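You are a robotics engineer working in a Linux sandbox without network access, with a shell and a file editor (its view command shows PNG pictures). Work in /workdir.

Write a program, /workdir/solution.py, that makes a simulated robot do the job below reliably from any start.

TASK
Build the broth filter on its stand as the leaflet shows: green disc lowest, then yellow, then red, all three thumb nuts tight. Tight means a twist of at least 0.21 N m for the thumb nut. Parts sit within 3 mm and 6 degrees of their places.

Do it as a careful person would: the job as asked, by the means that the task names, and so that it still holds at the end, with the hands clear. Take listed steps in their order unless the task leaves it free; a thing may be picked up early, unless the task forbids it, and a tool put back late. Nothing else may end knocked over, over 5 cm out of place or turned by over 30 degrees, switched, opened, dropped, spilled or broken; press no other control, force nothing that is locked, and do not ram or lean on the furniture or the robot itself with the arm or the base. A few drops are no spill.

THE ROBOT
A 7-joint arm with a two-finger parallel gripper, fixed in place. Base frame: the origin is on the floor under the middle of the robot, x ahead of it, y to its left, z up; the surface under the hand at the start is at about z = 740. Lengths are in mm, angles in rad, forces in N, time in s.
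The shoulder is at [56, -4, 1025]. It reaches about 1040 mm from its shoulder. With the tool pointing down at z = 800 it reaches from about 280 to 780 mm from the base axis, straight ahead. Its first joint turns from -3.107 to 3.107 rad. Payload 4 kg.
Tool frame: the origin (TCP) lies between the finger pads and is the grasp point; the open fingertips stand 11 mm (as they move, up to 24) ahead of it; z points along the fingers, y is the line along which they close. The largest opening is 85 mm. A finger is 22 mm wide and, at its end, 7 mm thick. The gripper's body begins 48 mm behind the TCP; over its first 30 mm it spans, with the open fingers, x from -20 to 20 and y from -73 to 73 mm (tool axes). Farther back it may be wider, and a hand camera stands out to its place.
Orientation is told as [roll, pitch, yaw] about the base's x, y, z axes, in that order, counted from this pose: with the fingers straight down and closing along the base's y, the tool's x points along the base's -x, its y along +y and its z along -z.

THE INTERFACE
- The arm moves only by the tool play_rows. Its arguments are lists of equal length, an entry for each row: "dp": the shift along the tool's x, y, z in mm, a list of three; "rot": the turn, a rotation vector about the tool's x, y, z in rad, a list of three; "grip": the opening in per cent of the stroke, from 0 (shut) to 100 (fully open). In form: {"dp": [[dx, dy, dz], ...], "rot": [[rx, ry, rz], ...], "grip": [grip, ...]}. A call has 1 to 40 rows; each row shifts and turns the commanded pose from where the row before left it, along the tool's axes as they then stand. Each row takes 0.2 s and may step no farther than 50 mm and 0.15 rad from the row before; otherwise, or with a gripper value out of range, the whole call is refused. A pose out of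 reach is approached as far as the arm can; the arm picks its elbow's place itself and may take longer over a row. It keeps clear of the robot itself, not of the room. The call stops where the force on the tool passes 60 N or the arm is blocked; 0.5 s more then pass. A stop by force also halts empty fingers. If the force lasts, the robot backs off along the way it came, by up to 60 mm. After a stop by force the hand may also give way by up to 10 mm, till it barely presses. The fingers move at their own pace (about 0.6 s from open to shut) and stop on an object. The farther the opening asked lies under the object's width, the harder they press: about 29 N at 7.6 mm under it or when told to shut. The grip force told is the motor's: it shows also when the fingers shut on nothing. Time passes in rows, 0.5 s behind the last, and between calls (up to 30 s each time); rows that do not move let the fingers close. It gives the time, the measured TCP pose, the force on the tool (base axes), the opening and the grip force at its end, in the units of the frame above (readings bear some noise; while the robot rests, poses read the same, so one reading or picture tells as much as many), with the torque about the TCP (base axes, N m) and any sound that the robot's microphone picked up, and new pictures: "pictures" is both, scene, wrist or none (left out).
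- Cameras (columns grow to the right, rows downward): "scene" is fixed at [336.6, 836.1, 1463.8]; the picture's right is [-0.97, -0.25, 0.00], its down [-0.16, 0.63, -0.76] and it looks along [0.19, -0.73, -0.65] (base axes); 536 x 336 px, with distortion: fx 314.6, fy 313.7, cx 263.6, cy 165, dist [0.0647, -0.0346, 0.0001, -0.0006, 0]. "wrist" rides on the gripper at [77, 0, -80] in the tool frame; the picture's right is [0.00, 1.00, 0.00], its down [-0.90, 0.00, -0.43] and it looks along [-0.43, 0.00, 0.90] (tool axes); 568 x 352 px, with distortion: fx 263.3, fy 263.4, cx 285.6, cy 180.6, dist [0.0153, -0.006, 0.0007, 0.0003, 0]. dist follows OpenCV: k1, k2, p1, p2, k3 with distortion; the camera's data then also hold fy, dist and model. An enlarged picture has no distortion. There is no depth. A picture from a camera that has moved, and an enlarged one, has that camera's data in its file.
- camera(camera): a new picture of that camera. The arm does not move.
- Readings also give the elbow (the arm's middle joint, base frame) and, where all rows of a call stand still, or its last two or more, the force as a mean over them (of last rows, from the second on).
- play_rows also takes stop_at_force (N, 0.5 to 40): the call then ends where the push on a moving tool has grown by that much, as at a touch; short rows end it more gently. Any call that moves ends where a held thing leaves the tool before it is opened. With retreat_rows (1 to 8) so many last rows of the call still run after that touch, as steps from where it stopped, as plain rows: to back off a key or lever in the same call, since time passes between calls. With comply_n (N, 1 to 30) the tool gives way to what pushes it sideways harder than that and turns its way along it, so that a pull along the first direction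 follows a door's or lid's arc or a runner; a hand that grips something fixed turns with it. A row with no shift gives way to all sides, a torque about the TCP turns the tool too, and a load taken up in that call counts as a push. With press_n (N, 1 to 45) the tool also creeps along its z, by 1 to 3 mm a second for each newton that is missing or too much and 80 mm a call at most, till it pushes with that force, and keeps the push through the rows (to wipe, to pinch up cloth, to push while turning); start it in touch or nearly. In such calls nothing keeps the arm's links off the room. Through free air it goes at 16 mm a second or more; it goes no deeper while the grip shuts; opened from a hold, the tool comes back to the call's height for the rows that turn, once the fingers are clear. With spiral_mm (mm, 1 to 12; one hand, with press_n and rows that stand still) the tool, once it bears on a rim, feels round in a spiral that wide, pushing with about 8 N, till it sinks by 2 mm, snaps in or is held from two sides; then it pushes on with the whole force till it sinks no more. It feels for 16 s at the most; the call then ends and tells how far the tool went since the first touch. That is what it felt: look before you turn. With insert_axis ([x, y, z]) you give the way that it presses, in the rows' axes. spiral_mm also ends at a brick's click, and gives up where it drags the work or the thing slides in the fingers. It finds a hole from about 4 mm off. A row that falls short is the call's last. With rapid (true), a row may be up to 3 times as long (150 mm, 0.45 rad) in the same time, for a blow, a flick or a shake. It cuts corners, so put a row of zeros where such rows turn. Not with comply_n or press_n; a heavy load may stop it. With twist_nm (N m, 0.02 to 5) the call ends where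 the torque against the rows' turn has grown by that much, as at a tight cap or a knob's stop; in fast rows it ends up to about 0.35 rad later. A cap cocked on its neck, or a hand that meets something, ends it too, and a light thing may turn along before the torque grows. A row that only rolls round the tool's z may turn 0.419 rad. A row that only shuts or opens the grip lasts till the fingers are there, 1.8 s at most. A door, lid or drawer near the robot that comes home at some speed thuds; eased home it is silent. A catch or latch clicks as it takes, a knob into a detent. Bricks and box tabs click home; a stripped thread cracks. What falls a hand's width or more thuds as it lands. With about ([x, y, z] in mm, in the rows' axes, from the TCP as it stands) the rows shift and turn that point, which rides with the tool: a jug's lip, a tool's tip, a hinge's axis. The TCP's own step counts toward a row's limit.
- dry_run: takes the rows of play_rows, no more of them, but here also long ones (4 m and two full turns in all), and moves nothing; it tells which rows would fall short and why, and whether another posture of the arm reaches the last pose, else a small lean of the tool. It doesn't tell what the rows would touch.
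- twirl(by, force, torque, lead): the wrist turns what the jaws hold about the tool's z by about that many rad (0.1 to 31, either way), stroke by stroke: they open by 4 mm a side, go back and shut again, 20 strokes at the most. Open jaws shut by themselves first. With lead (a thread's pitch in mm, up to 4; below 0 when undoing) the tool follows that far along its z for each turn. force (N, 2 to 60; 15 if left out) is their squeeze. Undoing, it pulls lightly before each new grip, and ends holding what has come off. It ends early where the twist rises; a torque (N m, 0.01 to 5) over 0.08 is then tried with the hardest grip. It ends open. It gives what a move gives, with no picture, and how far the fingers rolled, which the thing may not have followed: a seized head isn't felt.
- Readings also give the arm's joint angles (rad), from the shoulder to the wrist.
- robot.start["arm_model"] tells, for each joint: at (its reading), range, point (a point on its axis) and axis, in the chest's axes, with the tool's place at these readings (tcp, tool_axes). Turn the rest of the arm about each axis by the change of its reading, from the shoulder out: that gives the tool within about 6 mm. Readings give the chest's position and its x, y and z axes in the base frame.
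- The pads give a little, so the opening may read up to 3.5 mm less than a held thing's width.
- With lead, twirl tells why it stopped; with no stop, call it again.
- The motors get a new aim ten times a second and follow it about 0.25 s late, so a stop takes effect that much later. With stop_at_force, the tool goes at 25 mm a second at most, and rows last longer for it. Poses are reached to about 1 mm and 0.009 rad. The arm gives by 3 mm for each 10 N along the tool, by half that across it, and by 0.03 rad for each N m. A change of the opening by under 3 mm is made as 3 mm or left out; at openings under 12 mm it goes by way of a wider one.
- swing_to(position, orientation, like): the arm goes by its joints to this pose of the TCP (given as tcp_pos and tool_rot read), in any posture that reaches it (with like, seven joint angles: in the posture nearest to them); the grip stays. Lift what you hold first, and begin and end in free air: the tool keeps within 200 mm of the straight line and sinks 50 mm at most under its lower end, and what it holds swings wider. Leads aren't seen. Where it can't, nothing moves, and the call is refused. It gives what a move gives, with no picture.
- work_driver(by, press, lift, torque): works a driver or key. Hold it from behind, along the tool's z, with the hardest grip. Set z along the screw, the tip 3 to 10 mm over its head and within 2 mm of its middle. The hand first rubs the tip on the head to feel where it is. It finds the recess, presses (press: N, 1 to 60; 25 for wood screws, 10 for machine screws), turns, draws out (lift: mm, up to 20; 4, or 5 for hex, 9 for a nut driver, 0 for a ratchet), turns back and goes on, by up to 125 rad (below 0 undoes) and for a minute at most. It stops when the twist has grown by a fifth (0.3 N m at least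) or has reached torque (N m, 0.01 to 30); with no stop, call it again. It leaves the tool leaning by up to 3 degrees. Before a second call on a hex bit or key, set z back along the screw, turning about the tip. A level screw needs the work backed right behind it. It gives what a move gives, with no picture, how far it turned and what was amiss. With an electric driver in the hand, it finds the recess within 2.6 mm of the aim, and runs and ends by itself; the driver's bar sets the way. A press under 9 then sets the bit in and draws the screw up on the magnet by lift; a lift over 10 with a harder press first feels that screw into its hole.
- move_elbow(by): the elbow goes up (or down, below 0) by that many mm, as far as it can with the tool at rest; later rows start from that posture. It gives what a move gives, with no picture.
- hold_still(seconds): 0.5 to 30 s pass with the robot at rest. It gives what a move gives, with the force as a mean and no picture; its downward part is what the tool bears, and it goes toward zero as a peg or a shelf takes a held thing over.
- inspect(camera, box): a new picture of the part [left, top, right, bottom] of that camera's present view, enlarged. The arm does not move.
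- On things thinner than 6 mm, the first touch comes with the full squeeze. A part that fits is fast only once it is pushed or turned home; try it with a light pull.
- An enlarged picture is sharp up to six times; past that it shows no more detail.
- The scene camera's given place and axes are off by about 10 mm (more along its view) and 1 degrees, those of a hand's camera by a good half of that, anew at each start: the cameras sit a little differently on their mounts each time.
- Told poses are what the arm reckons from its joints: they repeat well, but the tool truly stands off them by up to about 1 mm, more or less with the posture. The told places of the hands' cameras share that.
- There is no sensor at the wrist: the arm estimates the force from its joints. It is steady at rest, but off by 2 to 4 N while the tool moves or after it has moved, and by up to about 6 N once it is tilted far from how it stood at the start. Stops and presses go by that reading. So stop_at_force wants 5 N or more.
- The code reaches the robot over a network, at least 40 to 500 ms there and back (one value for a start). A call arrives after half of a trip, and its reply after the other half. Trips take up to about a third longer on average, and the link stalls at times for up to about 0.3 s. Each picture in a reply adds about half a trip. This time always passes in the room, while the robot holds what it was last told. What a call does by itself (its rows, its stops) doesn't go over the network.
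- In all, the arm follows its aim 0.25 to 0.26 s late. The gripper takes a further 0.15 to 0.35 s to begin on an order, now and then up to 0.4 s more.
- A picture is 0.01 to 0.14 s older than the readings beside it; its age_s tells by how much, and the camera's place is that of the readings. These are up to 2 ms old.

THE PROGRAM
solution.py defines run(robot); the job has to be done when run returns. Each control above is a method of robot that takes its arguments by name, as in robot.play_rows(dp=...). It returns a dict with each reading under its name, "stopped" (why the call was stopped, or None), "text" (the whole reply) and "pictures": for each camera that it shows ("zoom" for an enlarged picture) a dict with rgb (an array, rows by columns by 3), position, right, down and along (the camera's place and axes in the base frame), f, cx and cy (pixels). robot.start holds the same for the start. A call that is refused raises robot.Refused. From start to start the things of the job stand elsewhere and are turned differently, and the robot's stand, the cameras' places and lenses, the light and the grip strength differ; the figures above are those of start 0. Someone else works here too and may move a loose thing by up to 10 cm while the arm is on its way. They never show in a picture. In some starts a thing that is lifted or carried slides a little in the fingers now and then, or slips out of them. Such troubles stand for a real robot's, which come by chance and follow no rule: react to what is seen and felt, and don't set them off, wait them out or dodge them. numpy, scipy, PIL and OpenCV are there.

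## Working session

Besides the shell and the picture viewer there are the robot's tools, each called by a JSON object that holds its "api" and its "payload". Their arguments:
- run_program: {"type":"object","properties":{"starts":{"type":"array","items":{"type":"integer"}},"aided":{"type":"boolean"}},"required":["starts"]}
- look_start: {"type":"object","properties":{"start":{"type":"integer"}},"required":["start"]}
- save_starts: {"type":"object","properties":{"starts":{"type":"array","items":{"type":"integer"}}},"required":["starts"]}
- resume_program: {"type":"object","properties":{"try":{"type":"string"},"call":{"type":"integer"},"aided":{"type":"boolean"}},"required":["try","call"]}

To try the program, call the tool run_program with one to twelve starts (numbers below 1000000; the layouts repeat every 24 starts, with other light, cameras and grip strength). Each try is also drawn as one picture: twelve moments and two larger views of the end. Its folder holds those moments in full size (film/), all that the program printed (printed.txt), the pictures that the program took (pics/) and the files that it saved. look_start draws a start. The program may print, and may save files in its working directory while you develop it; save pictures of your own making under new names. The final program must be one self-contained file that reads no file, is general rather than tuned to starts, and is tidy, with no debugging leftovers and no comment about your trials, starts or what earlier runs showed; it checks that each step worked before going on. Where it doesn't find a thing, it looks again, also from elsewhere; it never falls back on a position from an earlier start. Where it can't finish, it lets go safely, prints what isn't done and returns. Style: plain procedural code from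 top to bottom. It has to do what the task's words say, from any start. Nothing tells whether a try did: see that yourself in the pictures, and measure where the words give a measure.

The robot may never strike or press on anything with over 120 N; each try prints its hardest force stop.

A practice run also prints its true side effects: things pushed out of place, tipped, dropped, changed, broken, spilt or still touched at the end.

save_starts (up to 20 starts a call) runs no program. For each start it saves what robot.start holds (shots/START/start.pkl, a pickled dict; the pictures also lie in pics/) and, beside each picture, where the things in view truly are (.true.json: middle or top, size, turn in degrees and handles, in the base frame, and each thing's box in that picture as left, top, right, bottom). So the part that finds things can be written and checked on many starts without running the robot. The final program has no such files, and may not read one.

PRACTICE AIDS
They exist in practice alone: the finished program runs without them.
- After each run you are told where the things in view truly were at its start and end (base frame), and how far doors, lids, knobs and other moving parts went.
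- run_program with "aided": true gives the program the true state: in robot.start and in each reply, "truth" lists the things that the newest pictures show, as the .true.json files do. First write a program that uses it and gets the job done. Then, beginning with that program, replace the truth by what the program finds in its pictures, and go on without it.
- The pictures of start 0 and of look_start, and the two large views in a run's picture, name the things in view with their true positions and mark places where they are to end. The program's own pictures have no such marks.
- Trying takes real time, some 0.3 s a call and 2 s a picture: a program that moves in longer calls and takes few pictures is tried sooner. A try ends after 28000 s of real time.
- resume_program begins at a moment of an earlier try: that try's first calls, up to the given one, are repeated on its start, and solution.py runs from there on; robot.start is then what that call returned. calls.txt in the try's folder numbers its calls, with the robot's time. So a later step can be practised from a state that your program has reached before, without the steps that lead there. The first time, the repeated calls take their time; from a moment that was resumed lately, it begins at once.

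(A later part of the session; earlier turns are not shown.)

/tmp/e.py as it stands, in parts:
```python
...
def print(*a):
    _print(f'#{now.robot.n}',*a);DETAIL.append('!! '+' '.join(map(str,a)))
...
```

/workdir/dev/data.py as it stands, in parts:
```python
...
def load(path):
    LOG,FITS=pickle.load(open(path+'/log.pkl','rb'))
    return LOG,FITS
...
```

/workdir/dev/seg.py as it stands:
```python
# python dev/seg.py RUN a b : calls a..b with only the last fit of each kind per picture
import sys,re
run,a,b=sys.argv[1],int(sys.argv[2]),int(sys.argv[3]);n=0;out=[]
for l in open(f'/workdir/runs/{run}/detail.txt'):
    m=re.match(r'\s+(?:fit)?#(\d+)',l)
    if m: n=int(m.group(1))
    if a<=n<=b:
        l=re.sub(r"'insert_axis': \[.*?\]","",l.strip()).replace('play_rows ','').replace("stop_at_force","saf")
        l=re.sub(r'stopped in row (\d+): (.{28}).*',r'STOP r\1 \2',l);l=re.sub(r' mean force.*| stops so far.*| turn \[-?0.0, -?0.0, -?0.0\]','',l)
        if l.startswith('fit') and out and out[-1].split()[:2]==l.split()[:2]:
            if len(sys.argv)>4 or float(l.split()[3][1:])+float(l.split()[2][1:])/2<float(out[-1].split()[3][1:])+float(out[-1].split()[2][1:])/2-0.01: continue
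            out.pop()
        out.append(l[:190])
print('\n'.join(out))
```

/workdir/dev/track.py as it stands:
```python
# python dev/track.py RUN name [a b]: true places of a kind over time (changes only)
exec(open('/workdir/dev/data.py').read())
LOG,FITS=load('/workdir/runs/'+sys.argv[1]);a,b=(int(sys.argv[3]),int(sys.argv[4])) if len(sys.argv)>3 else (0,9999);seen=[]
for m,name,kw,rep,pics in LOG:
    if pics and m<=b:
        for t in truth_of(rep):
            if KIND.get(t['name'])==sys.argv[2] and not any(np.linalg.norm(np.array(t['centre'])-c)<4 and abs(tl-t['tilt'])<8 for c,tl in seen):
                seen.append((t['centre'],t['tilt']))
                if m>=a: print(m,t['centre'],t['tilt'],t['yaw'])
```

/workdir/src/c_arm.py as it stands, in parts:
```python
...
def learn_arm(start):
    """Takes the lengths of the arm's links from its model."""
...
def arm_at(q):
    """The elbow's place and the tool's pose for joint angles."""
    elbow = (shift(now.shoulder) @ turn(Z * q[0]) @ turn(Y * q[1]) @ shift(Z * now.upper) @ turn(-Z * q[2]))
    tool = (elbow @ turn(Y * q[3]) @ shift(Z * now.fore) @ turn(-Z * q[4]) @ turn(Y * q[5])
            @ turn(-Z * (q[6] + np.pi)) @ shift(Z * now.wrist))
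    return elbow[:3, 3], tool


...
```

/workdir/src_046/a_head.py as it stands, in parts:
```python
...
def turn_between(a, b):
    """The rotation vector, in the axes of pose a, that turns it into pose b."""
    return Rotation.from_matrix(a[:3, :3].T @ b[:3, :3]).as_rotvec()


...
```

{"api": "run_program", "payload": {"starts": [67,68,69,70,71,72,73,74,75,76], "aided": true}}

```text
start 67: the program ran to its end; ended at 1558 s after 629 calls; force stops 0; side effects: none; picture: runs/051_start67/film.png
truly, at the start (base frame, mm): filter stand middle [498.0, 347.0, 874.0], turned -131.0 degrees; steel beaker middle [383.0, 716.0, 781.0], turned 116.0 degrees; funnel plate middle [552.0, 131.0, 753.0], turned -45.0 degrees; seal ring middle [356.0, 223.0, 749.0], turned 77.0 degrees; fine filter disc middle [290.0, 614.0, 753.0], turned -130.0 degrees; seal ring middle [359.0, 496.0, 749.0], turned 156.0 degrees; medium filter disc middle [190.0, 461.0, 753.0], turned -26.0 degrees; seal ring middle [116.0, 572.0, 749.0], turned -61.0 degrees; coarse filter disc middle [259.0, 364.0, 753.0], turned 169.0 degrees; seal ring middle [496.0, 638.0, 749.0], turned -131.0 degrees; filter hopper middle [671.0, 252.0, 769.0], turned -37.0 degrees; long sleeve middle [704.0, -21.0, 794.0], turned -45.0 degrees; thick washer middle [749.0, 92.0, 756.0], turned -66.0 degrees; long sleeve middle [743.0, 18.0, 794.0], turned -45.0 degrees; thick washer middle [827.0, 171.0, 744.0], turned 83.0 degrees; long sleeve middle [782.0, 57.0, 794.0], turned -45.0 degrees
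truly, at the end (base frame, mm): filter stand middle [498.0, 345.0, 874.0], turned -133.0 degrees; steel beaker middle [488.0, 355.0, 799.0], turned 72.0 degrees; funnel plate middle [490.0, 374.0, 862.0], turned -13.0 degrees; seal ring middle [486.0, 355.0, 876.0], turned 73.0 degrees; fine filter disc middle [486.0, 355.0, 891.0], turned 177.0 degrees; seal ring middle [485.0, 356.0, 934.0], turned 122.0 degrees; medium filter disc middle [486.0, 356.0, 920.0], turned -79.0 degrees; seal ring middle [486.0, 356.0, 905.0], turned -25.0 degrees; coarse filter disc middle [486.0, 357.0, 949.0], turned 126.0 degrees; seal ring middle [486.0, 356.0, 963.0], turned -164.0 degrees; filter hopper middle [491.0, 374.0, 994.0], turned -13.0 degrees; long sleeve middle [542.0, 304.0, 806.0], turned 55.0 degrees; thick washer middle [504.0, 429.0, 990.0], turned 41.0 degrees; thick washer middle [414.0, 333.0, 990.0], turned -109.0 degrees; long sleeve middle [414.0, 333.0, 806.0], turned -29.0 degrees; thick washer middle [542.0, 303.0, 990.0], turned 14.0 degrees
#627 DONE
#629 cpu 147 calls 630

start 68: the program ran to its end; ended at 1414 s after 583 calls; force stops 0; side effects: none; picture: runs/051_start68/film.png
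truly, at the start (base frame, mm): filter stand middle [430.0, 381.0, 874.0], turned -45.0 degrees; steel beaker middle [498.0, 576.0, 781.0], turned 90.0 degrees; funnel plate middle [451.0, 126.0, 753.0], turned 62.0 degrees; seal ring middle [309.0, 262.0, 749.0], turned 79.0 degrees; fine filter disc middle [226.0, 622.0, 753.0], turned 45.0 degrees; seal ring middle [234.0, 370.0, 749.0], turned 128.0 degrees; medium filter disc middle [153.0, 487.0, 753.0], turned -76.0 degrees; seal ring middle [52.0, 573.0, 749.0], turned -15.0 degrees; coarse filter disc middle [336.0, 544.0, 753.0], turned 138.0 degrees; seal ring middle [321.0, 715.0, 749.0], turned -145.0 degrees; filter hopper middle [632.0, 278.0, 769.0], turned -43.0 degrees; long sleeve middle [669.0, 14.0, 794.0], turned -45.0 degrees; thick washer middle [664.0, -89.0, 744.0], turned -166.0 degrees; long sleeve middle [708.0, 53.0, 794.0], turned -45.0 degrees; thick washer middle [589.0, -6.0, 744.0], turned 41.0 degrees; long sleeve middle [747.0, 92.0, 794.0], turned -45.0 degrees
truly, at the end (base frame, mm): filter stand middle [429.0, 380.0, 874.0], turned -45.0 degrees; funnel plate middle [423.0, 351.0, 862.0], turned -165.0 degrees; seal ring middle [417.0, 369.0, 876.0], turned 153.0 degrees; seal ring middle [418.0, 369.0, 905.0], turned 164.0 degrees; seal ring middle [418.0, 369.0, 934.0], turned 50.0 degrees; coarse filter disc middle [418.0, 369.0, 949.0], turned 123.0 degrees; seal ring middle [418.0, 369.0, 963.0], turned 150.0 degrees; filter hopper middle [432.0, 382.0, 994.0], turned -45.0 degrees; thick washer middle [438.0, 295.0, 990.0], turned 178.0 degrees; long sleeve middle [346.0, 389.0, 806.0], turned -120.0 degrees; thick washer middle [473.0, 422.0, 991.0], turned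 175.0 degrees; long sleeve middle [438.0, 295.0, 806.0], turned 169.0 degrees; thick washer middle [345.0, 389.0, 991.0], turned -71.0 degrees; thumb nut middle [473.0, 422.0, 1003.0], turned -12.0 degrees; thumb nut middle [438.0, 296.0, 1002.0], turned -104.0 degrees; thumb nut middle [345.0, 389.0, 1003.0], turned 75.0 degrees
#579 DONE
#583 cpu 151 calls 584

start 69: the program ran to its end; ended at 1529 s after 688 calls; force stops 0; side effects: none; picture: runs/051_start69/film.png
truly, at the start (base frame, mm): filter stand middle [577.0, 208.0, 874.0], turned -90.0 degrees; steel beaker middle [740.0, 382.0, 781.0], turned 2.0 degrees; funnel plate middle [479.0, 2.0, 753.0], turned -89.0 degrees; seal ring middle [431.0, 372.0, 749.0], turned -30.0 degrees; fine filter disc middle [547.0, 583.0, 753.0], turned -152.0 degrees; seal ring middle [615.0, 397.0, 749.0], turned -14.0 degrees; medium filter disc middle [428.0, 502.0, 753.0], turned -98.0 degrees; seal ring middle [418.0, 634.0, 749.0], turned -90.0 degrees; coarse filter disc middle [408.0, 164.0, 753.0], turned 113.0 degrees; seal ring middle [716.0, 553.0, 749.0], turned -65.0 degrees; filter hopper middle [641.0, 9.0, 769.0], turned -91.0 degrees; long sleeve middle [483.0, -211.0, 794.0], turned -89.0 degrees; thick washer middle [696.0, 121.0, 744.0], turned 110.0 degrees; long sleeve middle [538.0, -210.0, 794.0], turned -89.0 degrees; thick washer middle [692.0, -124.0, 744.0], turned 150.0 degrees; long sleeve middle [593.0, -209.0, 794.0], turned -89.0 degrees
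truly, at the end (base frame, mm): filter stand middle [575.0, 209.0, 874.0], turned -93.0 degrees; steel beaker middle [560.0, 211.0, 799.0], turned 21.0 degrees; funnel plate middle [551.0, 228.0, 862.0], turned 27.0 degrees; seal ring middle [560.0, 211.0, 876.0], turned -14.0 degrees; fine filter disc middle [560.0, 210.0, 891.0], turned -165.0 degrees; seal ring middle [560.0, 211.0, 905.0], turned 12.0 degrees; medium filter disc middle [560.0, 211.0, 920.0], turned -91.0 degrees; seal ring middle [560.0, 211.0, 934.0], turned -22.0 degrees; coarse filter disc middle [560.0, 211.0, 949.0], turned 79.0 degrees; seal ring middle [561.0, 211.0, 963.0], turned -169.0 degrees; filter hopper middle [579.0, 210.0, 993.0], turned -93.0 degrees; thick washer middle [526.0, 278.0, 991.0], turned 46.0 degrees; long sleeve middle [526.0, 279.0, 806.0], turned -77.0 degrees; thick washer middle [636.0, 206.0, 990.0], turned -175.0 degrees; long sleeve middle [518.0, 146.0, 806.0], turned 140.0 degrees; thick washer middle [519.0, 147.0, 990.0], turned -145.0 degrees
#358 washer: the washer is not in the fingers; trying again.
#416 washer: the washer is not in the fingers; trying again.
#457 washer: the arm was stopped on its way (stopped in row 20: the arm was blocked (upper arm on something outside); the commanded pose is now the measured one); trying again.
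#571 nut: the stand is not as it was; trying again.
#686 DONE
#688 cpu 193 calls 689

start 70: the program ran to its end; ended at 2496 s after 1057 calls; force stops 0; side effects: none; picture: runs/051_start70/film.png
truly, at the start (base frame, mm): filter stand middle [459.0, 287.0, 874.0], turned -44.0 degrees; steel beaker middle [553.0, 459.0, 781.0], turned 138.0 degrees; funnel plate middle [527.0, 49.0, 753.0], turned 138.0 degrees; seal ring middle [288.0, 239.0, 749.0], turned -129.0 degrees; fine filter disc middle [266.0, 591.0, 753.0], turned -24.0 degrees; seal ring middle [247.0, 436.0, 749.0], turned -139.0 degrees; medium filter disc middle [192.0, 330.0, 753.0], turned 133.0 degrees; seal ring middle [125.0, 496.0, 749.0], turned -159.0 degrees; coarse filter disc middle [338.0, 383.0, 753.0], turned -36.0 degrees; seal ring middle [382.0, 503.0, 749.0], turned -117.0 degrees; filter hopper middle [644.0, 178.0, 769.0], turned -40.0 degrees; long sleeve middle [720.0, -75.0, 794.0], turned -45.0 degrees; thick washer middle [565.0, -87.0, 744.0], turned 169.0 degrees; long sleeve middle [759.0, -36.0, 794.0], turned -45.0 degrees; thick washer middle [667.0, -176.0, 744.0], turned 67.0 degrees; long sleeve middle [798.0, 3.0, 794.0], turned -45.0 degrees
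truly, at the end (base frame, mm): filter stand middle [459.0, 287.0, 874.0], turned -44.0 degrees; steel beaker middle [786.0, 466.0, 771.0], turned -147.0 degrees; funnel plate middle [527.0, 49.0, 753.0], turned 138.0 degrees; seal ring middle [288.0, 239.0, 749.0], turned -129.0 degrees; fine filter disc middle [266.0, 591.0, 753.0], turned -24.0 degrees; seal ring middle [247.0, 436.0, 749.0], turned -139.0 degrees; medium filter disc middle [192.0, 330.0, 753.0], turned 133.0 degrees; seal ring middle [125.0, 496.0, 749.0], turned -159.0 degrees; coarse filter disc middle [338.0, 383.0, 753.0], turned -36.0 degrees; seal ring middle [382.0, 503.0, 749.0], turned -117.0 degrees; filter hopper middle [644.0, 178.0, 769.0], turned -40.0 degrees; long sleeve middle [501.0, 331.0, 806.0], turned 23.0 degrees; thick washer middle [565.0, -87.0, 744.0], turned 169.0 degrees; long sleeve middle [374.0, 294.0, 806.0], turned -118.0 degrees; thick washer middle [667.0, -176.0, 744.0], turned 67.0 degrees; long sleeve middle [470.0, 204.0, 806.0], turned 139.0 degrees
#140 beaker: the beaker is not in the fingers; trying again.
#249 beaker: what looked like the beaker is none; trying again.
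#438 beaker: no beaker was found; trying again.
#737 beaker: the beaker could not be taken in a way that serves; trying again.
#940 beaker: the beaker could not be taken in a way that serves; trying again.
#1053 beaker: the beaker cannot be reached as it lies; trying again.
#1053 STOPPED the beaker cannot be reached as it lies
#1057 cpu 439 calls 1058

start 71: the program ran to its end; ended at 1479 s after 627 calls; force stops 0; side effects: none; picture: runs/051_start71/film.png
truly, at the start (base frame, mm): filter stand middle [465.0, 275.0, 874.0], turned -45.0 degrees; steel beaker middle [540.0, 410.0, 781.0], turned 119.0 degrees; funnel plate middle [542.0, 49.0, 753.0], turned -58.0 degrees; seal ring middle [234.0, 272.0, 749.0], turned -42.0 degrees; fine filter disc middle [208.0, 486.0, 753.0], turned 65.0 degrees; seal ring middle [396.0, 496.0, 749.0], turned -44.0 degrees; medium filter disc middle [173.0, 356.0, 753.0], turned -131.0 degrees; seal ring middle [91.0, 439.0, 749.0], turned -57.0 degrees; coarse filter disc middle [337.0, 190.0, 753.0], turned 171.0 degrees; seal ring middle [320.0, 605.0, 749.0], turned 74.0 degrees; filter hopper middle [676.0, 173.0, 769.0], turned -47.0 degrees; long sleeve middle [704.0, -92.0, 794.0], turned -45.0 degrees; thick washer middle [737.0, -8.0, 756.0], turned -166.0 degrees; long sleeve middle [743.0, -53.0, 794.0], turned -45.0 degrees; thick washer middle [641.0, -136.0, 744.0], turned -98.0 degrees; long sleeve middle [782.0, -14.0, 794.0], turned -45.0 degrees
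truly, at the end (base frame, mm): filter stand middle [466.0, 275.0, 874.0], turned -45.0 degrees; steel beaker middle [455.0, 264.0, 799.0], turned -86.0 degrees; funnel plate middle [469.0, 279.0, 862.0], turned -45.0 degrees; seal ring middle [456.0, 265.0, 905.0], turned -106.0 degrees; seal ring middle [456.0, 265.0, 934.0], turned -79.0 degrees; seal ring middle [456.0, 265.0, 876.0], turned -62.0 degrees; coarse filter disc middle [456.0, 264.0, 949.0], turned -124.0 degrees; seal ring middle [456.0, 265.0, 963.0], turned -161.0 degrees; filter hopper middle [470.0, 278.0, 994.0], turned -45.0 degrees; long sleeve middle [509.0, 318.0, 806.0], turned -101.0 degrees; thick washer middle [382.0, 284.0, 991.0], turned -151.0 degrees; long sleeve middle [382.0, 284.0, 806.0], turned -104.0 degrees; thick washer middle [509.0, 318.0, 990.0], turned -64.0 degrees; long sleeve middle [475.0, 191.0, 806.0], turned 159.0 degrees; thick washer middle [475.0, 191.0, 990.0], turned -122.0 degrees; thumb nut middle [509.0, 318.0, 1002.0], turned 12.0 degrees
#625 DONE
#627 cpu 165 calls 628

start 72: the program ran to its end; ended at 1466 s after 586 calls; force stops 0; side effects: none; picture: runs/051_start72/film.png
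truly, at the start (base frame, mm): filter stand middle [581.0, 57.0, 874.0], turned -178.0 degrees; steel beaker middle [401.0, 19.0, 781.0], turned 17.0 degrees; funnel plate middle [416.0, -136.0, 753.0], turned -86.0 degrees; seal ring middle [370.0, 211.0, 749.0], turned 172.0 degrees; fine filter disc middle [498.0, 454.0, 753.0], turned -90.0 degrees; seal ring middle [510.0, 344.0, 749.0], turned -98.0 degrees; medium filter disc middle [486.0, 243.0, 753.0], turned -90.0 degrees; seal ring middle [394.0, 429.0, 749.0], turned -101.0 degrees; coarse filter disc middle [644.0, 214.0, 753.0], turned -175.0 degrees; seal ring middle [666.0, 464.0, 749.0], turned -105.0 degrees; filter hopper middle [611.0, -128.0, 769.0], turned -87.0 degrees; long sleeve middle [401.0, -345.0, 794.0], turned -96.0 degrees; thick washer middle [516.0, -463.0, 744.0], turned 78.0 degrees; long sleeve middle [455.0, -351.0, 794.0], turned -96.0 degrees; thick washer middle [392.0, -419.0, 744.0], turned -171.0 degrees; long sleeve middle [510.0, -357.0, 794.0], turned -96.0 degrees
truly, at the end (base frame, mm): filter stand middle [583.0, 56.0, 874.0], turned -178.0 degrees; steel beaker middle [583.0, 71.0, 799.0], turned -11.0 degrees; funnel plate middle [598.0, 81.0, 862.0], turned -58.0 degrees; seal ring middle [583.0, 71.0, 876.0], turned 125.0 degrees; fine filter disc middle [583.0, 71.0, 891.0], turned -78.0 degrees; seal ring middle [582.0, 71.0, 934.0], turned -157.0 degrees; medium filter disc middle [582.0, 71.0, 920.0], turned -147.0 degrees; seal ring middle [582.0, 71.0, 905.0], turned -99.0 degrees; coarse filter disc middle [582.0, 71.0, 948.0], turned 158.0 degrees; seal ring middle [583.0, 71.0, 963.0], turned -144.0 degrees; filter hopper middle [599.0, 81.0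, 993.0], turned -58.0 degrees; long sleeve middle [584.0, -5.0, 806.0], turned 96.0 degrees; thick washer middle [516.0, 106.0, 990.0], turned -20.0 degrees; thick washer middle [585.0, -5.0, 990.0], turned 67.0 degrees; long sleeve middle [515.0, 108.0, 806.0], turned -36.0 degrees; thick washer middle [647.0, 111.0, 990.0], turned 65.0 degrees
#340 washer: the fingers met something beside the washer; trying again.
#584 DONE
#586 cpu 145 calls 587

start 73: the program ran to its end; ended at 1669 s after 667 calls; force stops 0; side effects: none; picture: runs/051_start73/film.png
truly, at the start (base frame, mm): filter stand middle [389.0, 371.0, 874.0], turned -42.0 degrees; steel beaker middle [338.0, 533.0, 781.0], turned -44.0 degrees; funnel plate middle [431.0, 84.0, 753.0], turned -147.0 degrees; seal ring middle [236.0, 477.0, 749.0], turned 165.0 degrees; fine filter disc middle [120.0, 572.0, 753.0], turned 69.0 degrees; seal ring middle [253.0, 293.0, 749.0], turned 122.0 degrees; medium filter disc middle [88.0, 426.0, 753.0], turned 124.0 degrees; seal ring middle [-13.0, 511.0, 749.0], turned -47.0 degrees; coarse filter disc middle [394.0, 731.0, 753.0], turned -160.0 degrees; seal ring middle [479.0, 533.0, 749.0], turned 51.0 degrees; filter hopper middle [581.0, 248.0, 769.0], turned -48.0 degrees; long sleeve middle [613.0, -36.0, 794.0], turned -44.0 degrees; long sleeve middle [652.0, 4.0, 794.0], turned -44.0 degrees; thick washer middle [543.0, 388.0, 744.0], turned 177.0 degrees; long sleeve middle [690.0, 44.0, 794.0], turned -44.0 degrees; thick washer middle [305.0, 223.0, 744.0], turned 122.0 degrees
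truly, at the end (base frame, mm): filter stand middle [389.0, 372.0, 874.0], turned -43.0 degrees; steel beaker middle [379.0, 361.0, 799.0], turned 3.0 degrees; funnel plate middle [392.0, 376.0, 862.0], turned -43.0 degrees; seal ring middle [379.0, 361.0, 905.0], turned 91.0 degrees; fine filter disc middle [379.0, 361.0, 891.0], turned 126.0 degrees; seal ring middle [379.0, 362.0, 876.0], turned -140.0 degrees; medium filter disc middle [379.0, 361.0, 920.0], turned 141.0 degrees; seal ring middle [379.0, 362.0, 934.0], turned 20.0 degrees; coarse filter disc middle [379.0, 362.0, 949.0], turned -133.0 degrees; seal ring middle [379.0, 362.0, 963.0], turned 139.0 degrees; filter hopper middle [392.0, 376.0, 993.0], turned -42.0 degrees; long sleeve middle [430.0, 417.0, 806.0], turned 60.0 degrees; thick washer middle [402.0, 289.0, 990.0], turned 86.0 degrees; long sleeve middle [305.0, 378.0, 806.0], turned -136.0 degrees; thick washer middle [305.0, 377.0, 990.0], turned -141.0 degrees; long sleeve middle [402.0, 288.0, 806.0], turned 161.0 degrees
#665 DONE
#667 cpu 181 calls 668

start 74: the program ran to its end; ended at 1449 s after 663 calls; force stops 0; side effects: none; picture: runs/051_start74/film.png
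truly, at the start (base frame, mm): filter stand middle [409.0, 392.0, 874.0], turned -45.0 degrees; steel beaker middle [363.0, 614.0, 781.0], turned 92.0 degrees; funnel plate middle [468.0, 193.0, 753.0], turned -45.0 degrees; seal ring middle [317.0, 262.0, 749.0], turned 86.0 degrees; fine filter disc middle [102.0, 673.0, 753.0], turned -45.0 degrees; seal ring middle [308.0, 748.0, 749.0], turned 166.0 degrees; medium filter disc middle [130.0, 538.0, 753.0], turned -92.0 degrees; seal ring middle [11.0, 594.0, 749.0], turned -30.0 degrees; coarse filter disc middle [203.0, 414.0, 753.0], turned -163.0 degrees; seal ring middle [305.0, 507.0, 749.0], turned 140.0 degrees; filter hopper middle [600.0, 321.0, 769.0], turned -44.0 degrees; long sleeve middle [631.0, 61.0, 794.0], turned -44.0 degrees; thick washer middle [849.0, 155.0, 744.0], turned 96.0 degrees; long sleeve middle [669.0, 100.0, 794.0], turned -44.0 degrees; thick washer middle [710.0, 18.0, 744.0], turned 132.0 degrees; long sleeve middle [708.0, 140.0, 794.0], turned -44.0 degrees
truly, at the end (base frame, mm): filter stand middle [410.0, 393.0, 874.0], turned -45.0 degrees; steel beaker middle [399.0, 383.0, 799.0], turned 137.0 degrees; funnel plate middle [381.0, 387.0, 862.0], turned 75.0 degrees; seal ring middle [399.0, 382.0, 876.0], turned 101.0 degrees; seal ring middle [400.0, 383.0, 963.0], turned -129.0 degrees; medium filter disc middle [399.0, 382.0, 920.0], turned -66.0 degrees; seal ring middle [400.0, 383.0, 934.0], turned 24.0 degrees; coarse filter disc middle [400.0, 383.0, 949.0], turned 173.0 degrees; seal ring middle [399.0, 383.0, 905.0], turned 147.0 degrees; filter hopper middle [413.0, 396.0, 993.0], turned -45.0 degrees; thick washer middle [419.0, 308.0, 990.0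], turned 53.0 degrees; long sleeve middle [325.0, 402.0, 806.0], turned -108.0 degrees; thick washer middle [453.0, 436.0, 990.0], turned 55.0 degrees; long sleeve middle [419.0, 309.0, 806.0], turned 150.0 degrees; thick washer middle [325.0, 401.0, 990.0], turned -48.0 degrees; thumb nut middle [453.0, 436.0, 1002.0], turned -42.0 degrees
#462 nut: the nut is not where it was; trying again.
#661 DONE
#663 cpu 159 calls 664

start 75: the program ran to its end; ended at 1459 s after 600 calls; force stops 0; side effects: none; picture: runs/051_start75/film.png
truly, at the start (base frame, mm): filter stand middle [423.0, 314.0, 874.0], turned -46.0 degrees; steel beaker middle [393.0, 521.0, 781.0], turned 103.0 degrees; funnel plate middle [478.0, 96.0, 753.0], turned -42.0 degrees; seal ring middle [303.0, 214.0, 749.0], turned -45.0 degrees; fine filter disc middle [137.0, 567.0, 753.0], turned -45.0 degrees; seal ring middle [226.0, 502.0, 749.0], turned 74.0 degrees; medium filter disc middle [217.0, 291.0, 753.0], turned 43.0 degrees; seal ring middle [74.0, 468.0, 749.0], turned 40.0 degrees; coarse filter disc middle [289.0, 392.0, 753.0], turned -38.0 degrees; seal ring middle [330.0, 639.0, 749.0], turned 169.0 degrees; filter hopper middle [602.0, 207.0, 769.0], turned -42.0 degrees; long sleeve middle [669.0, -56.0, 794.0], turned -45.0 degrees; thick washer middle [543.0, -38.0, 744.0], turned 28.0 degrees; long sleeve middle [708.0, -17.0, 794.0], turned -45.0 degrees; thick washer middle [733.0, 165.0, 744.0], turned 38.0 degrees; long sleeve middle [747.0, 22.0, 794.0], turned -45.0 degrees
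truly, at the end (base frame, mm): filter stand middle [424.0, 315.0, 874.0], turned -46.0 degrees; steel beaker middle [413.0, 304.0, 799.0], turned 27.0 degrees; funnel plate middle [428.0, 318.0, 862.0], turned -46.0 degrees; seal ring middle [414.0, 304.0, 876.0], turned -50.0 degrees; fine filter disc middle [414.0, 304.0, 891.0], turned -41.0 degrees; seal ring middle [414.0, 305.0, 934.0], turned 59.0 degrees; medium filter disc middle [414.0, 305.0, 920.0], turned -122.0 degrees; seal ring middle [414.0, 305.0, 905.0], turned 4.0 degrees; coarse filter disc middle [414.0, 304.0, 949.0], turned -93.0 degrees; seal ring middle [414.0, 305.0, 963.0], turned -107.0 degrees; filter hopper middle [427.0, 318.0, 994.0], turned -46.0 degrees; thick washer middle [467.0, 357.0, 990.0], turned 73.0 degrees; thick washer middle [432.0, 231.0, 990.0], turned -101.0 degrees; long sleeve middle [431.0, 230.0, 806.0], turned 147.0 degrees; thick washer middle [340.0, 325.0, 991.0], turned -137.0 degrees; thumb nut middle [467.0, 357.0, 1002.0], turned 146.0 degrees
#153 ring: the ring is not where it was; trying again.
#598 DONE
#600 cpu 163 calls 601

start 76: the program ran to its end; ended at 1620 s after 629 calls; force stops 0; side effects: none; picture: runs/051_start76/film.png
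truly, at the start (base frame, mm): filter stand middle [387.0, 256.0, 874.0], turned -142.0 degrees; steel beaker middle [421.0, 442.0, 781.0], turned 57.0 degrees; funnel plate middle [504.0, 87.0, 753.0], turned -45.0 degrees; seal ring middle [196.0, 310.0, 749.0], turned 123.0 degrees; fine filter disc middle [160.0, 583.0, 753.0], turned -135.0 degrees; seal ring middle [228.0, 510.0, 749.0], turned -53.0 degrees; medium filter disc middle [113.0, 401.0, 753.0], turned -56.0 degrees; seal ring middle [35.0, 482.0, 749.0], turned -37.0 degrees; coarse filter disc middle [293.0, 412.0, 753.0], turned -52.0 degrees; seal ring middle [371.0, 658.0, 749.0], turned 172.0 degrees; filter hopper middle [615.0, 214.0, 769.0], turned -49.0 degrees; long sleeve middle [671.0, -39.0, 794.0], turned -46.0 degrees; thick washer middle [347.0, 105.0, 744.0], turned 99.0 degrees; long sleeve middle [710.0, 0.0, 794.0], turned -46.0 degrees; thick washer middle [551.0, -48.0, 744.0], turned -176.0 degrees; long sleeve middle [749.0, 38.0, 794.0], turned -46.0 degrees
truly, at the end (base frame, mm): filter stand middle [387.0, 257.0, 874.0], turned -143.0 degrees; steel beaker middle [378.0, 269.0, 799.0], turned -96.0 degrees; funnel plate middle [385.0, 286.0, 862.0], turned -22.0 degrees; seal ring middle [377.0, 269.0, 934.0], turned 82.0 degrees; fine filter disc middle [377.0, 268.0, 891.0], turned -96.0 degrees; seal ring middle [377.0, 269.0, 905.0], turned -105.0 degrees; medium filter disc middle [378.0, 268.0, 920.0], turned -128.0 degrees; seal ring middle [378.0, 268.0, 876.0], turned -18.0 degrees; coarse filter disc middle [378.0, 269.0, 949.0], turned -44.0 degrees; seal ring middle [378.0, 269.0, 963.0], turned -21.0 degrees; filter hopper middle [385.0, 287.0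, 994.0], turned -22.0 degrees; long sleeve middle [424.0, 207.0, 806.0], turned 68.0 degrees; thick washer middle [424.0, 208.0, 990.0], turned 37.0 degrees; long sleeve middle [407.0, 339.0, 806.0], turned 63.0 degrees; thick washer middle [407.0, 339.0, 991.0], turned -137.0 degrees; long sleeve middle [303.0, 259.0, 806.0], turned -12.0 degrees
#126 beaker: the beaker is not where it was; trying again.
#627 DONE
#629 cpu 166 calls 630
```

```bash
cd /workdir; cp -r src src_051; python dev/seg.py 051_start69 445 462 | cut -c1-230; echo; python dev/seg.py 051_start70 130 142 | cut -c1-200; python dev/track.py 051_start70 beaker | cut -c1-160 | head -60
```

```text
fit#445 washer q0.47 e0.58 at [667.5, -105.8, 752.0] moved [0.2, 0.0, -0.3] turn [-0.2, -0.8, 0.0]
study washer [669.4, -109.3, 751.0] tilt 90 True true [([638.0, 207.0, 990.0], [986.0, 994.0], 0)]
#446 t850.1 swing_to n0  p[673.2, -119.1, 936.8] F[1.3, -2.0, 3.0] g8.0 q3=-0.026
#447 t852.7 n9  p[655.5, -85.0, 822.9] F[0.0, -1.6, 1.7] g30.8 q3=0.394
fit#448 washer q0.57 e0.51 at [670.6, -111.4, 751.0] moved [-0.1, 0.5, 0.0]
#449 t854.2 n3  p[654.9, -83.7, 790.7] F[0.1, -1.9, 1.6] g30.8 q3=0.431
fit#450 washer q0.54 e0.50 at [670.3, -110.7, 751.0] moved [-0.3, 0.2, 0.0]
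#451 t856.5 n7 {'saf': 9} p[663.5, -98.0, 766.6] F[-0.5, -1.2, 2.6] g30.8 q3=0.429
#452 t857.9 n1  p[663.4, -98.0, 766.7] F[0.8, -1.5, 3.4] g20.4 q3=0.429
#453 t859.4 n4  p[663.0, -97.9, 801.3] F[-1.3, -2.5, 1.3] g20.4 q3=0.407
fit#454 washer q0.65 e0.53 at [672.4, -112.0, 785.1] moved [0.1, 0.1, 0.0] turn [0.0, -0.1, 0.0]
#455 t861.1 n1  p[662.8, -98.8, 835.7] F[1.2, -2.9, 2.8] g20.4 q3=0.384
#456 t863.2 swing_to n0  p[663.4, -98.1, 836.2] F[-0.8, -0.9, 2.6] g20.4 q3=-0.003
#457 t868.6 n21  p[625.8, -32.2, 900.2] F[0.6, -2.8, 2.2] g20.4 q3=-0.681 the upper arm leant on something, up to 93 N | hardest press of base, trunk or arm so far: 90 N |
!! washer: the arm was stopped on its way (STOP r20 the arm was blocked (upper a
#458 t869.4 n1  p[625.6, -32.1, 919.4] F[1.5, -1.7, 1.1] g20.4 q3=-0.686 hardest press of base, trunk or arm so far: 90 N |
#459 t872.3 swing_to n0  p[625.8, -32.5, 920.1] F[0.7, -1.1, 0.7] g20.4 q3=-0.002 hardest press of base, trunk or arm so far: 90 N |
#460 t873.7 n4  p[622.3, -34.0, 802.9] F[0.6, -1.8, 4.1] g20.4 q3=-0.023 hardest press of base, trunk or arm so far: 90 N |
fit#461 washer q0.68 e0.60 at [629.2, -18.8, 784.6] moved [-0.0, 0.0, -0.0] turn [0.0, -0.2, 0.0]
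#462 t875.5 n1  p[623.3, -35.2, 793.5] F[0.8, -2.9, 3.1] g20.4 q3=-0.024 hardest press of base, trunk or arm so far: 90 N |

fit#130 sleeve q0.66 e0.49 at [471.2, 202.2, 764.1] moved [0.2, 0.6, 0.1] turn [-0.6, 0.1, 0.0]
== 3 call 130 t 326.6
#131 t333.5 n18  p[550.4, 456.5, 878.1] F[1.6, 0.6, 0.1] g82.1 q3=0.335
fit#132 beaker q0.45 e0.61 at [553.4, 457.8, 740.0] moved [0.1, -0.2, 0.0]
#133 t335.5 n3  p[553.2, 457.7, 846.8] F[-0.1, -2.2, -0.1] g82.1 q3=0.33
fit#134 beaker q0.44 e0.61 at [553.4, 457.9, 740.0] moved [0.0, 0.0, 0.0]
#135 t338.2 n7 {'saf': 9} p[553.5, 457.6, 817.0] F[1.7, 0.0, 0.4] g82.1 q3=0.326
#136 t340.1 n1  p[553.7, 457.5, 817.1] F[1.9, 0.1, 0.0] g63.8 q3=0.326
#137 t341.7 n4  p[554.3, 457.0, 852.1] F[0.5, -1.0, -2.5] g63.8 q3=0.332
fit#138 beaker q0.56 e0.61 at [554.4, 457.3, 774.7] moved [-0.0, 0.0, 0.1]
#139 t346.6 n14  p[544.0, 440.2, 900.7] F[1.7, -1.1, -3.0] g63.8 q3=0.023
#140 t348.9 n17  p[503.8, 403.6, 1078.0] F[2.1, 1.0, 0.2] g13.3 q3=0.023 heard: thud | STOP r6 the held thing left the tool
!! beaker: the beaker is not in the fingers; trying again.
#141 t350.3 n1  p[503.7, 403.5, 1078.1] F[1.6, 0.9, 0.6] g20.9 q3=0.024
#142 t351.3 n1  p[504.0, 403.7, 1097.6] F[2.9, -0.4, -1.5] g20.9 q3=0.026
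0 [553.0, 459.0, 781.0] 0 138.0
138 [554.0, 458.0, 816.0] 0 138.0
144 [607.0, 520.0, 772.0] 90 -147.0
553 [619.0, 512.0, 772.0] 90 33.0
588 [622.0, 498.0, 772.0] 90 32.0
641 [636.0, 490.0, 772.0] 90 31.0
679 [652.0, 485.0, 772.0] 90 31.0
709 [668.0, 478.0, 772.0] 90 30.0
741 [682.0, 479.0, 772.0] 90 32.0
774 [693.0, 478.0, 771.0] 90 35.0
810 [703.0, 475.0, 772.0] 90 -144.0
843 [715.0, 472.0, 772.0] 90 -144.0
882 [729.0, 469.0, 772.0] 90 -144.0
913 [745.0, 463.0, 772.0] 91 -145.0
945 [758.0, 457.0, 772.0] 90 -146.0
976 [773.0, 458.0, 772.0] 90 -146.0
1007 [786.0, 466.0, 771.0] 90 -147.0
```

View /workdir/runs/051_start70/film.png

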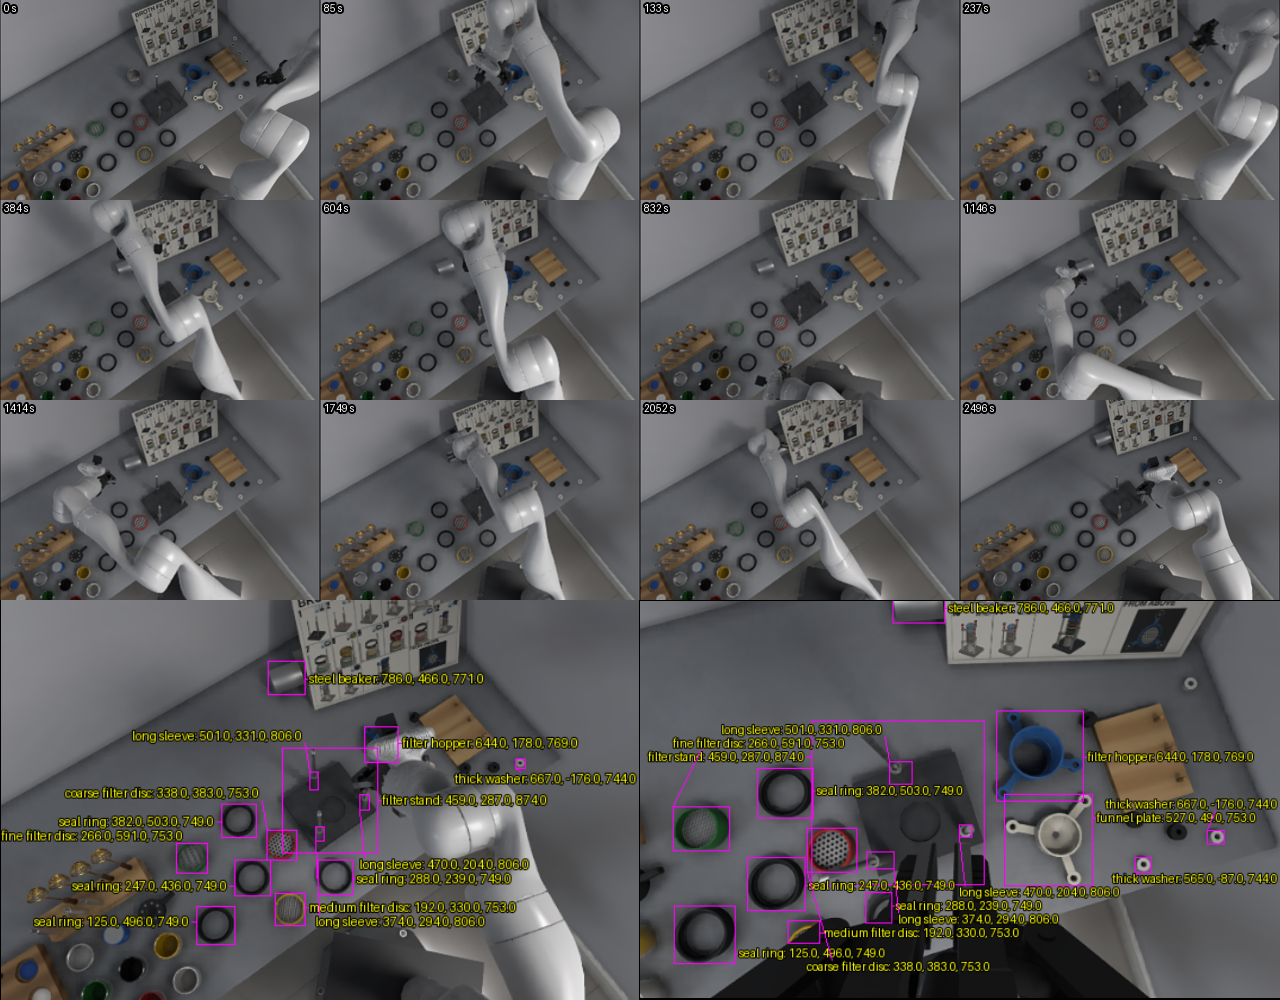

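```bash
cd /workdir && cat dev/hook.py | cut -c1-260; cat dev/data.py | cut -c1-200 | head -20; grep -l "leant\|hardest press" runs/0[345]*/detail.txt; grep -n "leant" runs/0[345]*/detail.txt | cut -c1-220
```

```text
# ================= DEV HOOKS
import pickle, time, traceback
LOG=[]
class Spy:
    def __init__(s,r): s.r=r; s.start=r.start; s.Refused=r.Refused; s.n=0; s.truth={}; s.t=0; s.last=None; s.rec('start',{},r.start)
    def rec(s,name,kw,rep):
        pics={}
        for c,p in (rep.get('pictures') or {}).items():
            p=dict(p);p['jpg']=cv2.imencode('.jpg',np.asarray(p.pop('rgb')),[1,97,cv2.IMWRITE_JPEG_SAMPLING_FACTOR,cv2.IMWRITE_JPEG_SAMPLING_FACTOR_444])[1];pics[c]=p
        LOG.append((s.n,name,kw,{k:v for k,v in rep.items() if k!='pictures'},pics))
        s.t=rep.get('time_s',s.t)
        t=rep.get('truth')
        if t is not None: s.last=t['things'] if isinstance(t,dict) else t
    def __getattr__(s,name):
        def f(**kw):
            try: rep=getattr(s.r,name)(**kw)
            except s.Refused as e:
                DETAIL.append('   REFUSED '+name+str(e)[:300]);raise
            s.n+=1;s.rec(name,kw,rep)
            if name not in('inspect','camera') and (VERBOSE or rep.get('stopped')):
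                ex={k:v for k,v in kw.items() if k not in('dp','rot','grip','position','orientation','like')}
                extra=[l for l in rep['text'].split('\n') if l.split(':')[0] not in('time_s','tcp_pos','tool_rot','contact_force','wrist_torque','finger_gap','grasp_force','joint angles','elbow','chest position','chest axes','joints allow a turn about the tool
                DETAIL.append(f"   #{s.n} t{rep.get('time_s')} {name} n{len(kw.get('dp',[]))} {ex or ''} p{rep.get('tcp_pos')} F{rep.get('contact_force')} g{rep.get('finger_gap')} q3={rep['joint angles'][2]} "+' | '.join(extra))
            return rep
        return f
VERBOSE=True
def truth(name,near=None):
    L=[t for t in now.robot.last or [] if name in t['name']]
    if near is not None: L=sorted(L,key=lambda t:np.linalg.norm(np.array(t['centre'])-near))[:1]
    return [(t['centre'],t['yaw'],t['tilt']) for t in L]
def overlay(view,kind,pose,name):
    im=cv2.resize(view.rgb[...,::-1],None,fx=2,fy=2,interpolation=cv2.INTER_CUBIC)
    im=(255*(im/255.)**0.7).astype('u1')
    P,_=edges_of(kind,pose,view)
    if len(P):
        for u in project(view,apply(pose,P)): cv2.circle(im,tuple(np.round(u*2+.5).astype(int).tolist()),1,(0,0,255) if kind!='red' else (0,255,0),-1)
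    cv2.imwrite(name,im,[1,88])
FITS=[];DETAIL=[]
_fit=fit
def fit(views,kind,pose,freedom,frame=None,mount_freedom=None):
    out,q=_fit(views,kind,pose,freedom,frame,mount_freedom)
    n=now.robot.n
    FITS.append((n,kind,pose,out,q,now.mount.copy()))
    if FITPRINT: DETAIL.append(f"   fit#{n} {kind} q{q:.2f} e{edge_scores(views[0],kind,out,out[None],0.35)[0]:.2f} at {out[:3,3].round(1).tolist()} moved {(out[:3,3]-pose[:3,3]).round(1).tolist()} turn {np.degrees(turn_between(pose,out)).round(1).tolist()}")
    return out,q
FITPRINT=True
_run=globals().get('run')
def run(robot):
    t0=time.process_time()
    try: (globals().get('experiment') or _run)(Spy(robot))
    except Exception as e: print(repr(e),[f'{f.name}:{f.lineno}' for f in traceback.extract_tb(e.__traceback__)])
    print('cpu',round(time.process_time()-t0),'calls',len(LOG))
    open('detail.txt','w').write('\n'.join(DETAIL))
    pickle.dump((LOG,FITS),open('log.pkl','wb'))
CKPT={}
def checkpoint(label):
    CKPT[now.robot.n]=pickle.dumps((label,{k:v for k,v in vars(now).items() if k not in('robot','slopes')}))
    DETAIL.append(f'== {label} call {now.robot.n} t {now.robot.t}');open('detail.txt','w').write('\n'.join(DETAIL))
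    pickle.dump(CKPT,open('ckpt.pkl','wb'))
def restore(robot,run,n):
    import glob
    label,d=pickle.loads(pickle.load(open(f'/workdir/runs/{run}/ckpt.pkl','rb'))[n])
    vars(now).update(d);now.slopes=[];now.robot=robot;robot.n=n;note(robot.start);now.opening=d['opening'];return label
def tr(name,near):
    L=[t for t in now.robot.last or [] if name in t['name']]
    L=sorted(L,key=lambda t:np.linalg.norm(np.array(t['centre'])-near))[:1]
    return [(t['centre'],t['foot_top_z'],t['tilt']) for t in L]
NAME=dict(green='fine',yellow='medium',red='coarse')
import pickle,glob,sys,numpy as np,cv2
sys.path.insert(0,'/workdir')
src=''.join(open(f).read() for f in sorted(glob.glob('/workdir/src/*.py')))
exec(compile(src,'src','exec'))
now.doubt=0.8;now.slopes=[];now.things=[];now.held=None
KIND={"filter stand":"stand","steel beaker":"beaker","funnel plate":"funnel","seal ring":"ring","fine filter disc":"green","medium filter disc":"yellow","coarse filter disc":"red","filter hopper":"hop
def load(path):
    LOG,FITS=pickle.load(open(path+'/log.pkl','rb'))
    return LOG,FITS
def mkview(rep,p):
    p=dict(p);p['rgb']=cv2.imdecode(p['jpg'],1)
    if 'tcp_pos' in rep: note(rep)
    return view_of(p)
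def truth_of(rep):
    t=rep.get('truth')
    if t is None: return []
    return t['things'] if isinstance(t,dict) else t
def survey(s):
    path=[p for r in('008','009','010') for p in glob.glob(f'/workdir/runs/{r}_start{s}')][0]
    LOG,_=load(path);views=[];zooms=[];T=[];start=None
runs/035_start17/detail.txt
runs/043_start47/detail.txt
runs/051_start69/detail.txt
runs/035_start17/detail.txt:380:   #482 t928.4 play_rows n22  p[673.7, -470.7, 827.5] F[-1.5, -0.6, 1.7] g39.5 q3=1.107 the forearm leant on something, up to 8 N
runs/035_start17/detail.txt:382:   #484 t930.6 play_rows n3  p[687.1, -463.4, 827.0] F[-2.6, -1.0, 1.5] g39.5 q3=1.11 the forearm leant on something, up to 51 N | hardest press of base, trunk or arm so far: 40 N | stops 
runs/043_start47/detail.txt:1055:   #502 t1135.3 play_rows n35  p[553.4, 27.7, 811.2] F[-0.9, -0.6, 0.8] g27.5 q3=0.726 the forearm leant on something, up to 30 N
runs/043_start47/detail.txt:1067:   #504 t1137.5 play_rows n1  p[553.4, 29.8, 803.2] F[0.3, -0.6, 0.5] g27.5 q3=0.719 the forearm leant on something, up to 63 N | hardest press of base, trunk or arm so far: 63 N
runs/043_start47/detail.txt:1068:   #505 t1138.9 play_rows n8 {'stop_at_force': 7} p[558.6, 31.8, 804.5] F[-0.6, -0.7, -1.9] g27.5 q3=0.721 the forearm leant on something, up to 70 N | hardest press of base, trunk or arm
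runs/043_start47/detail.txt:1069:   #506 t1140.2 play_rows n1  p[558.7, 32.5, 805.3] F[-0.3, -1.0, -1.6] g40.3 q3=0.721 mean force: [-0.37, -0.94, -1.66] | the forearm leant on something, up to 19 N | hardest press of ba
runs/043_start47/detail.txt:1070:   #507 t1141.4 play_rows n3  p[557.1, 31.2, 835.4] F[0.5, -0.4, -2.2] g40.3 q3=0.733 the forearm leant on something, up to 18 N | hardest press of base, trunk or arm so far: 69 N | stops
runs/051_start69/detail.txt:938:   #457 t868.6 play_rows n21  p[625.8, -32.2, 900.2] F[0.6, -2.8, 2.2] g20.4 q3=-0.681 the upper arm leant on something, up to 93 N | hardest press of base, trunk or arm so far: 90 N | sto
```

```bash
cd /workdir && grep -n "conf \|study \|^!!" runs/051_start70/detail.txt | awk -F: '$1>330' | grep -i "beaker" | cut -c1-170 | head -50
```

```text
338:   conf beaker [120.0, 655.0, 779.0] tilt 77 False
340:   conf beaker [121.0, 653.0, 779.0] tilt 75 False
350:   conf beaker [195.0, 326.0, 779.0] tilt 98 False
352:   conf beaker [194.0, 329.0, 779.0] tilt 102 False
359:   conf beaker [298.0, 262.0, 781.0] tilt 0 False
362:   conf beaker [301.0, 256.0, 781.0] tilt 0 True
367:   study beaker [294.6, 238.3, 781.0] tilt 180 True true [([607.0, 520.0, 772.0], [739.0, 805.0], 90)]
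372:   study beaker [288.5, 236.2, 776.0] tilt 173 False true [([607.0, 520.0, 772.0], [739.0, 805.0], 90)]
373:!! beaker: what looked like the beaker is none; trying again.
395:   conf beaker [691.0, 388.0, 773.0] tilt 89 False
398:   conf beaker [690.0, 392.0, 773.0] tilt 88 False
407:   conf beaker [120.0, 654.0, 780.0] tilt 76 False
409:   conf beaker [121.0, 653.0, 780.0] tilt 75 False
413:   conf beaker [307.0, 265.0, 781.0] tilt 0 False
415:   conf beaker [303.0, 258.0, 781.0] tilt 0 False
425:   conf beaker [692.0, 389.0, 773.0] tilt 91 False
428:   conf beaker [692.0, 393.0, 773.0] tilt 90 False
436:   conf beaker [120.0, 654.0, 780.0] tilt 75 False
438:   conf beaker [122.0, 652.0, 780.0] tilt 75 False
442:   conf beaker [309.0, 266.0, 781.0] tilt 0 False
444:   conf beaker [305.0, 260.0, 781.0] tilt 0 False
455:   conf beaker [201.0, 489.0, 781.0] tilt 0 False
457:   conf beaker [200.0, 494.0, 781.0] tilt 0 False
468:   conf beaker [302.0, 435.0, 781.0] tilt 0 False
470:   conf beaker [306.0, 439.0, 781.0] tilt 0 False
477:   conf beaker [-32.0, 557.0, 773.0] tilt 94 False
479:   conf beaker [-35.0, 558.0, 773.0] tilt 94 False
489:   conf beaker [440.0, 362.0, 796.0] tilt 93 False
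491:   conf beaker [444.0, 359.0, 796.0] tilt 90 False
500:   conf beaker [425.0, 443.0, 781.0] tilt 0 False
502:   conf beaker [421.0, 445.0, 781.0] tilt 0 False
506:   conf beaker [167.0, 449.0, 781.0] tilt 0 False
508:   conf beaker [163.0, 449.0, 781.0] tilt 0 False
516:   conf beaker [665.0, -23.0, 794.0] tilt 108 False
519:   conf beaker [670.0, -19.0, 794.0] tilt 110 False
534:   conf beaker [873.0, 145.0, 774.0] tilt 89 False
537:   conf beaker [874.0, 146.0, 774.0] tilt 88 True
544:   study beaker [870.1, 145.9, 755.5] tilt 89 False true [([607.0, 520.0, 772.0], [739.0, 805.0], 90)]
549:   conf beaker [725.0, 18.0, 772.0] tilt 86 False
551:   conf beaker [723.0, 20.0, 772.0] tilt 92 False
558:   conf beaker [867.0, 153.0, 777.0] tilt 101 False
561:   conf beaker [866.0, 154.0, 777.0] tilt 103 False
562:!! beaker: no beaker was found; trying again.
577:   conf beaker [692.0, 388.0, 773.0] tilt 91 False
580:   conf beaker [692.0, 392.0, 773.0] tilt 90 False
589:   conf beaker [121.0, 655.0, 780.0] tilt 76 False
591:   conf beaker [117.0, 656.0, 780.0] tilt 75 False
595:   conf beaker [308.0, 266.0, 781.0] tilt 0 False
597:   conf beaker [305.0, 260.0, 781.0] tilt 0 False
608:   conf beaker [692.0, 388.0, 773.0] tilt 92 False
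```

```bash
cd /workdir && cat > dev/t_drift.py <<'E'
exec(open('/workdir/dev/data.py').read())
def jac(q):
    t0=arm_at(q)[1];J=[]
    for i in range(7):
        d=q.copy();d[i]+=1e-4;t=arm_at(d)[1]
        J.append(np.r_[(t[:3,3]-t0[:3,3])/1000,t0[:3,:3]@turn_between(t0,t)]/1e-4)
    return np.array(J).T
rows=[]
for run in sys.argv[1:]:
    LOG,_=load('/workdir/runs/'+run);learn_arm(LOG[0][3]);prev=None;mx=0;cnt=0
    for n,name,kw,rep,_ in LOG:
        if 'joint angles' not in rep: continue
        q=np.array(rep['joint angles']);mx=max(mx,abs(q[2]));cnt+=name=='swing_to'
        if name=='play_rows' and prev is not None and not rep['stopped'] and len(kw['dp'])>5 and 'press_n' not in kw and np.abs(q-prev).max()>0.4:
            p=prev.copy();peak=0
            for dp,rot in zip(kw['dp'],kw['rot']):
                R=arm_at(p)[1][:3,:3];p=p+np.linalg.pinv(jac(p))@np.r_[R@dp/1000,R@rot];peak=max(peak,abs(p[2]))
            rows.append((prev[2],q[2],p[2],q[6]-prev[6],q[0]-prev[0],peak))
        if run=='051_start69' and n in(456,457,458): print(n,q,rep['elbow'])
        prev=q
    print(run,'max q3',mx,'swings',cnt)
r=np.array(rows);print(len(r),'err sd',np.std(r[:,1]-r[:,2]),np.percentile(abs(r[:,1]-r[:,2]),[50,90,99]),'drift pct',np.percentile(abs(r[:,1]-r[:,0]),[50,90,99]),'end',np.percentile(abs(r[:,1]),[50,90,99]))
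A=r[:,[3,4]];c=np.linalg.lstsq(A,r[:,1]-r[:,0],rcond=None)[0];print(c,np.std(r[:,1]-r[:,0]-A@c),np.polyfit(r[:,2]-r[:,0],r[:,1]-r[:,0],1))
E
python dev/t_drift.py 051_start69 051_start67 051_start72 051_start74 051_start76
```

```text
456 [ 0.099  0.799 -0.003  1.576  0.906  0.721  1.304] [361.0, 24.9, 1318.1]
457 [-0.897  0.976 -0.681  1.513 -0.545  0.899  2.016] [271.2, -274.9, 1264.0]
458 [-0.899  0.941 -0.686  1.504 -0.546  0.927  1.984] [265.0, -268.0, 1276.1]
051_start69 max q3 1.129 swings 25
051_start67 max q3 0.901 swings 11
051_start72 max q3 1.211 swings 18
051_start74 max q3 0.967 swings 19
051_start76 max q3 1.103 swings 24
678 err sd 0.04861099617591408 [0.01137297 0.03774977 0.17197627] drift pct [0.315   0.4736  1.03976] end [0.21    0.525   0.97792]
[-0.2263229 -0.1741394] 0.12852456466983794 [ 9.88371222e-01 -4.32554676e-04]
```

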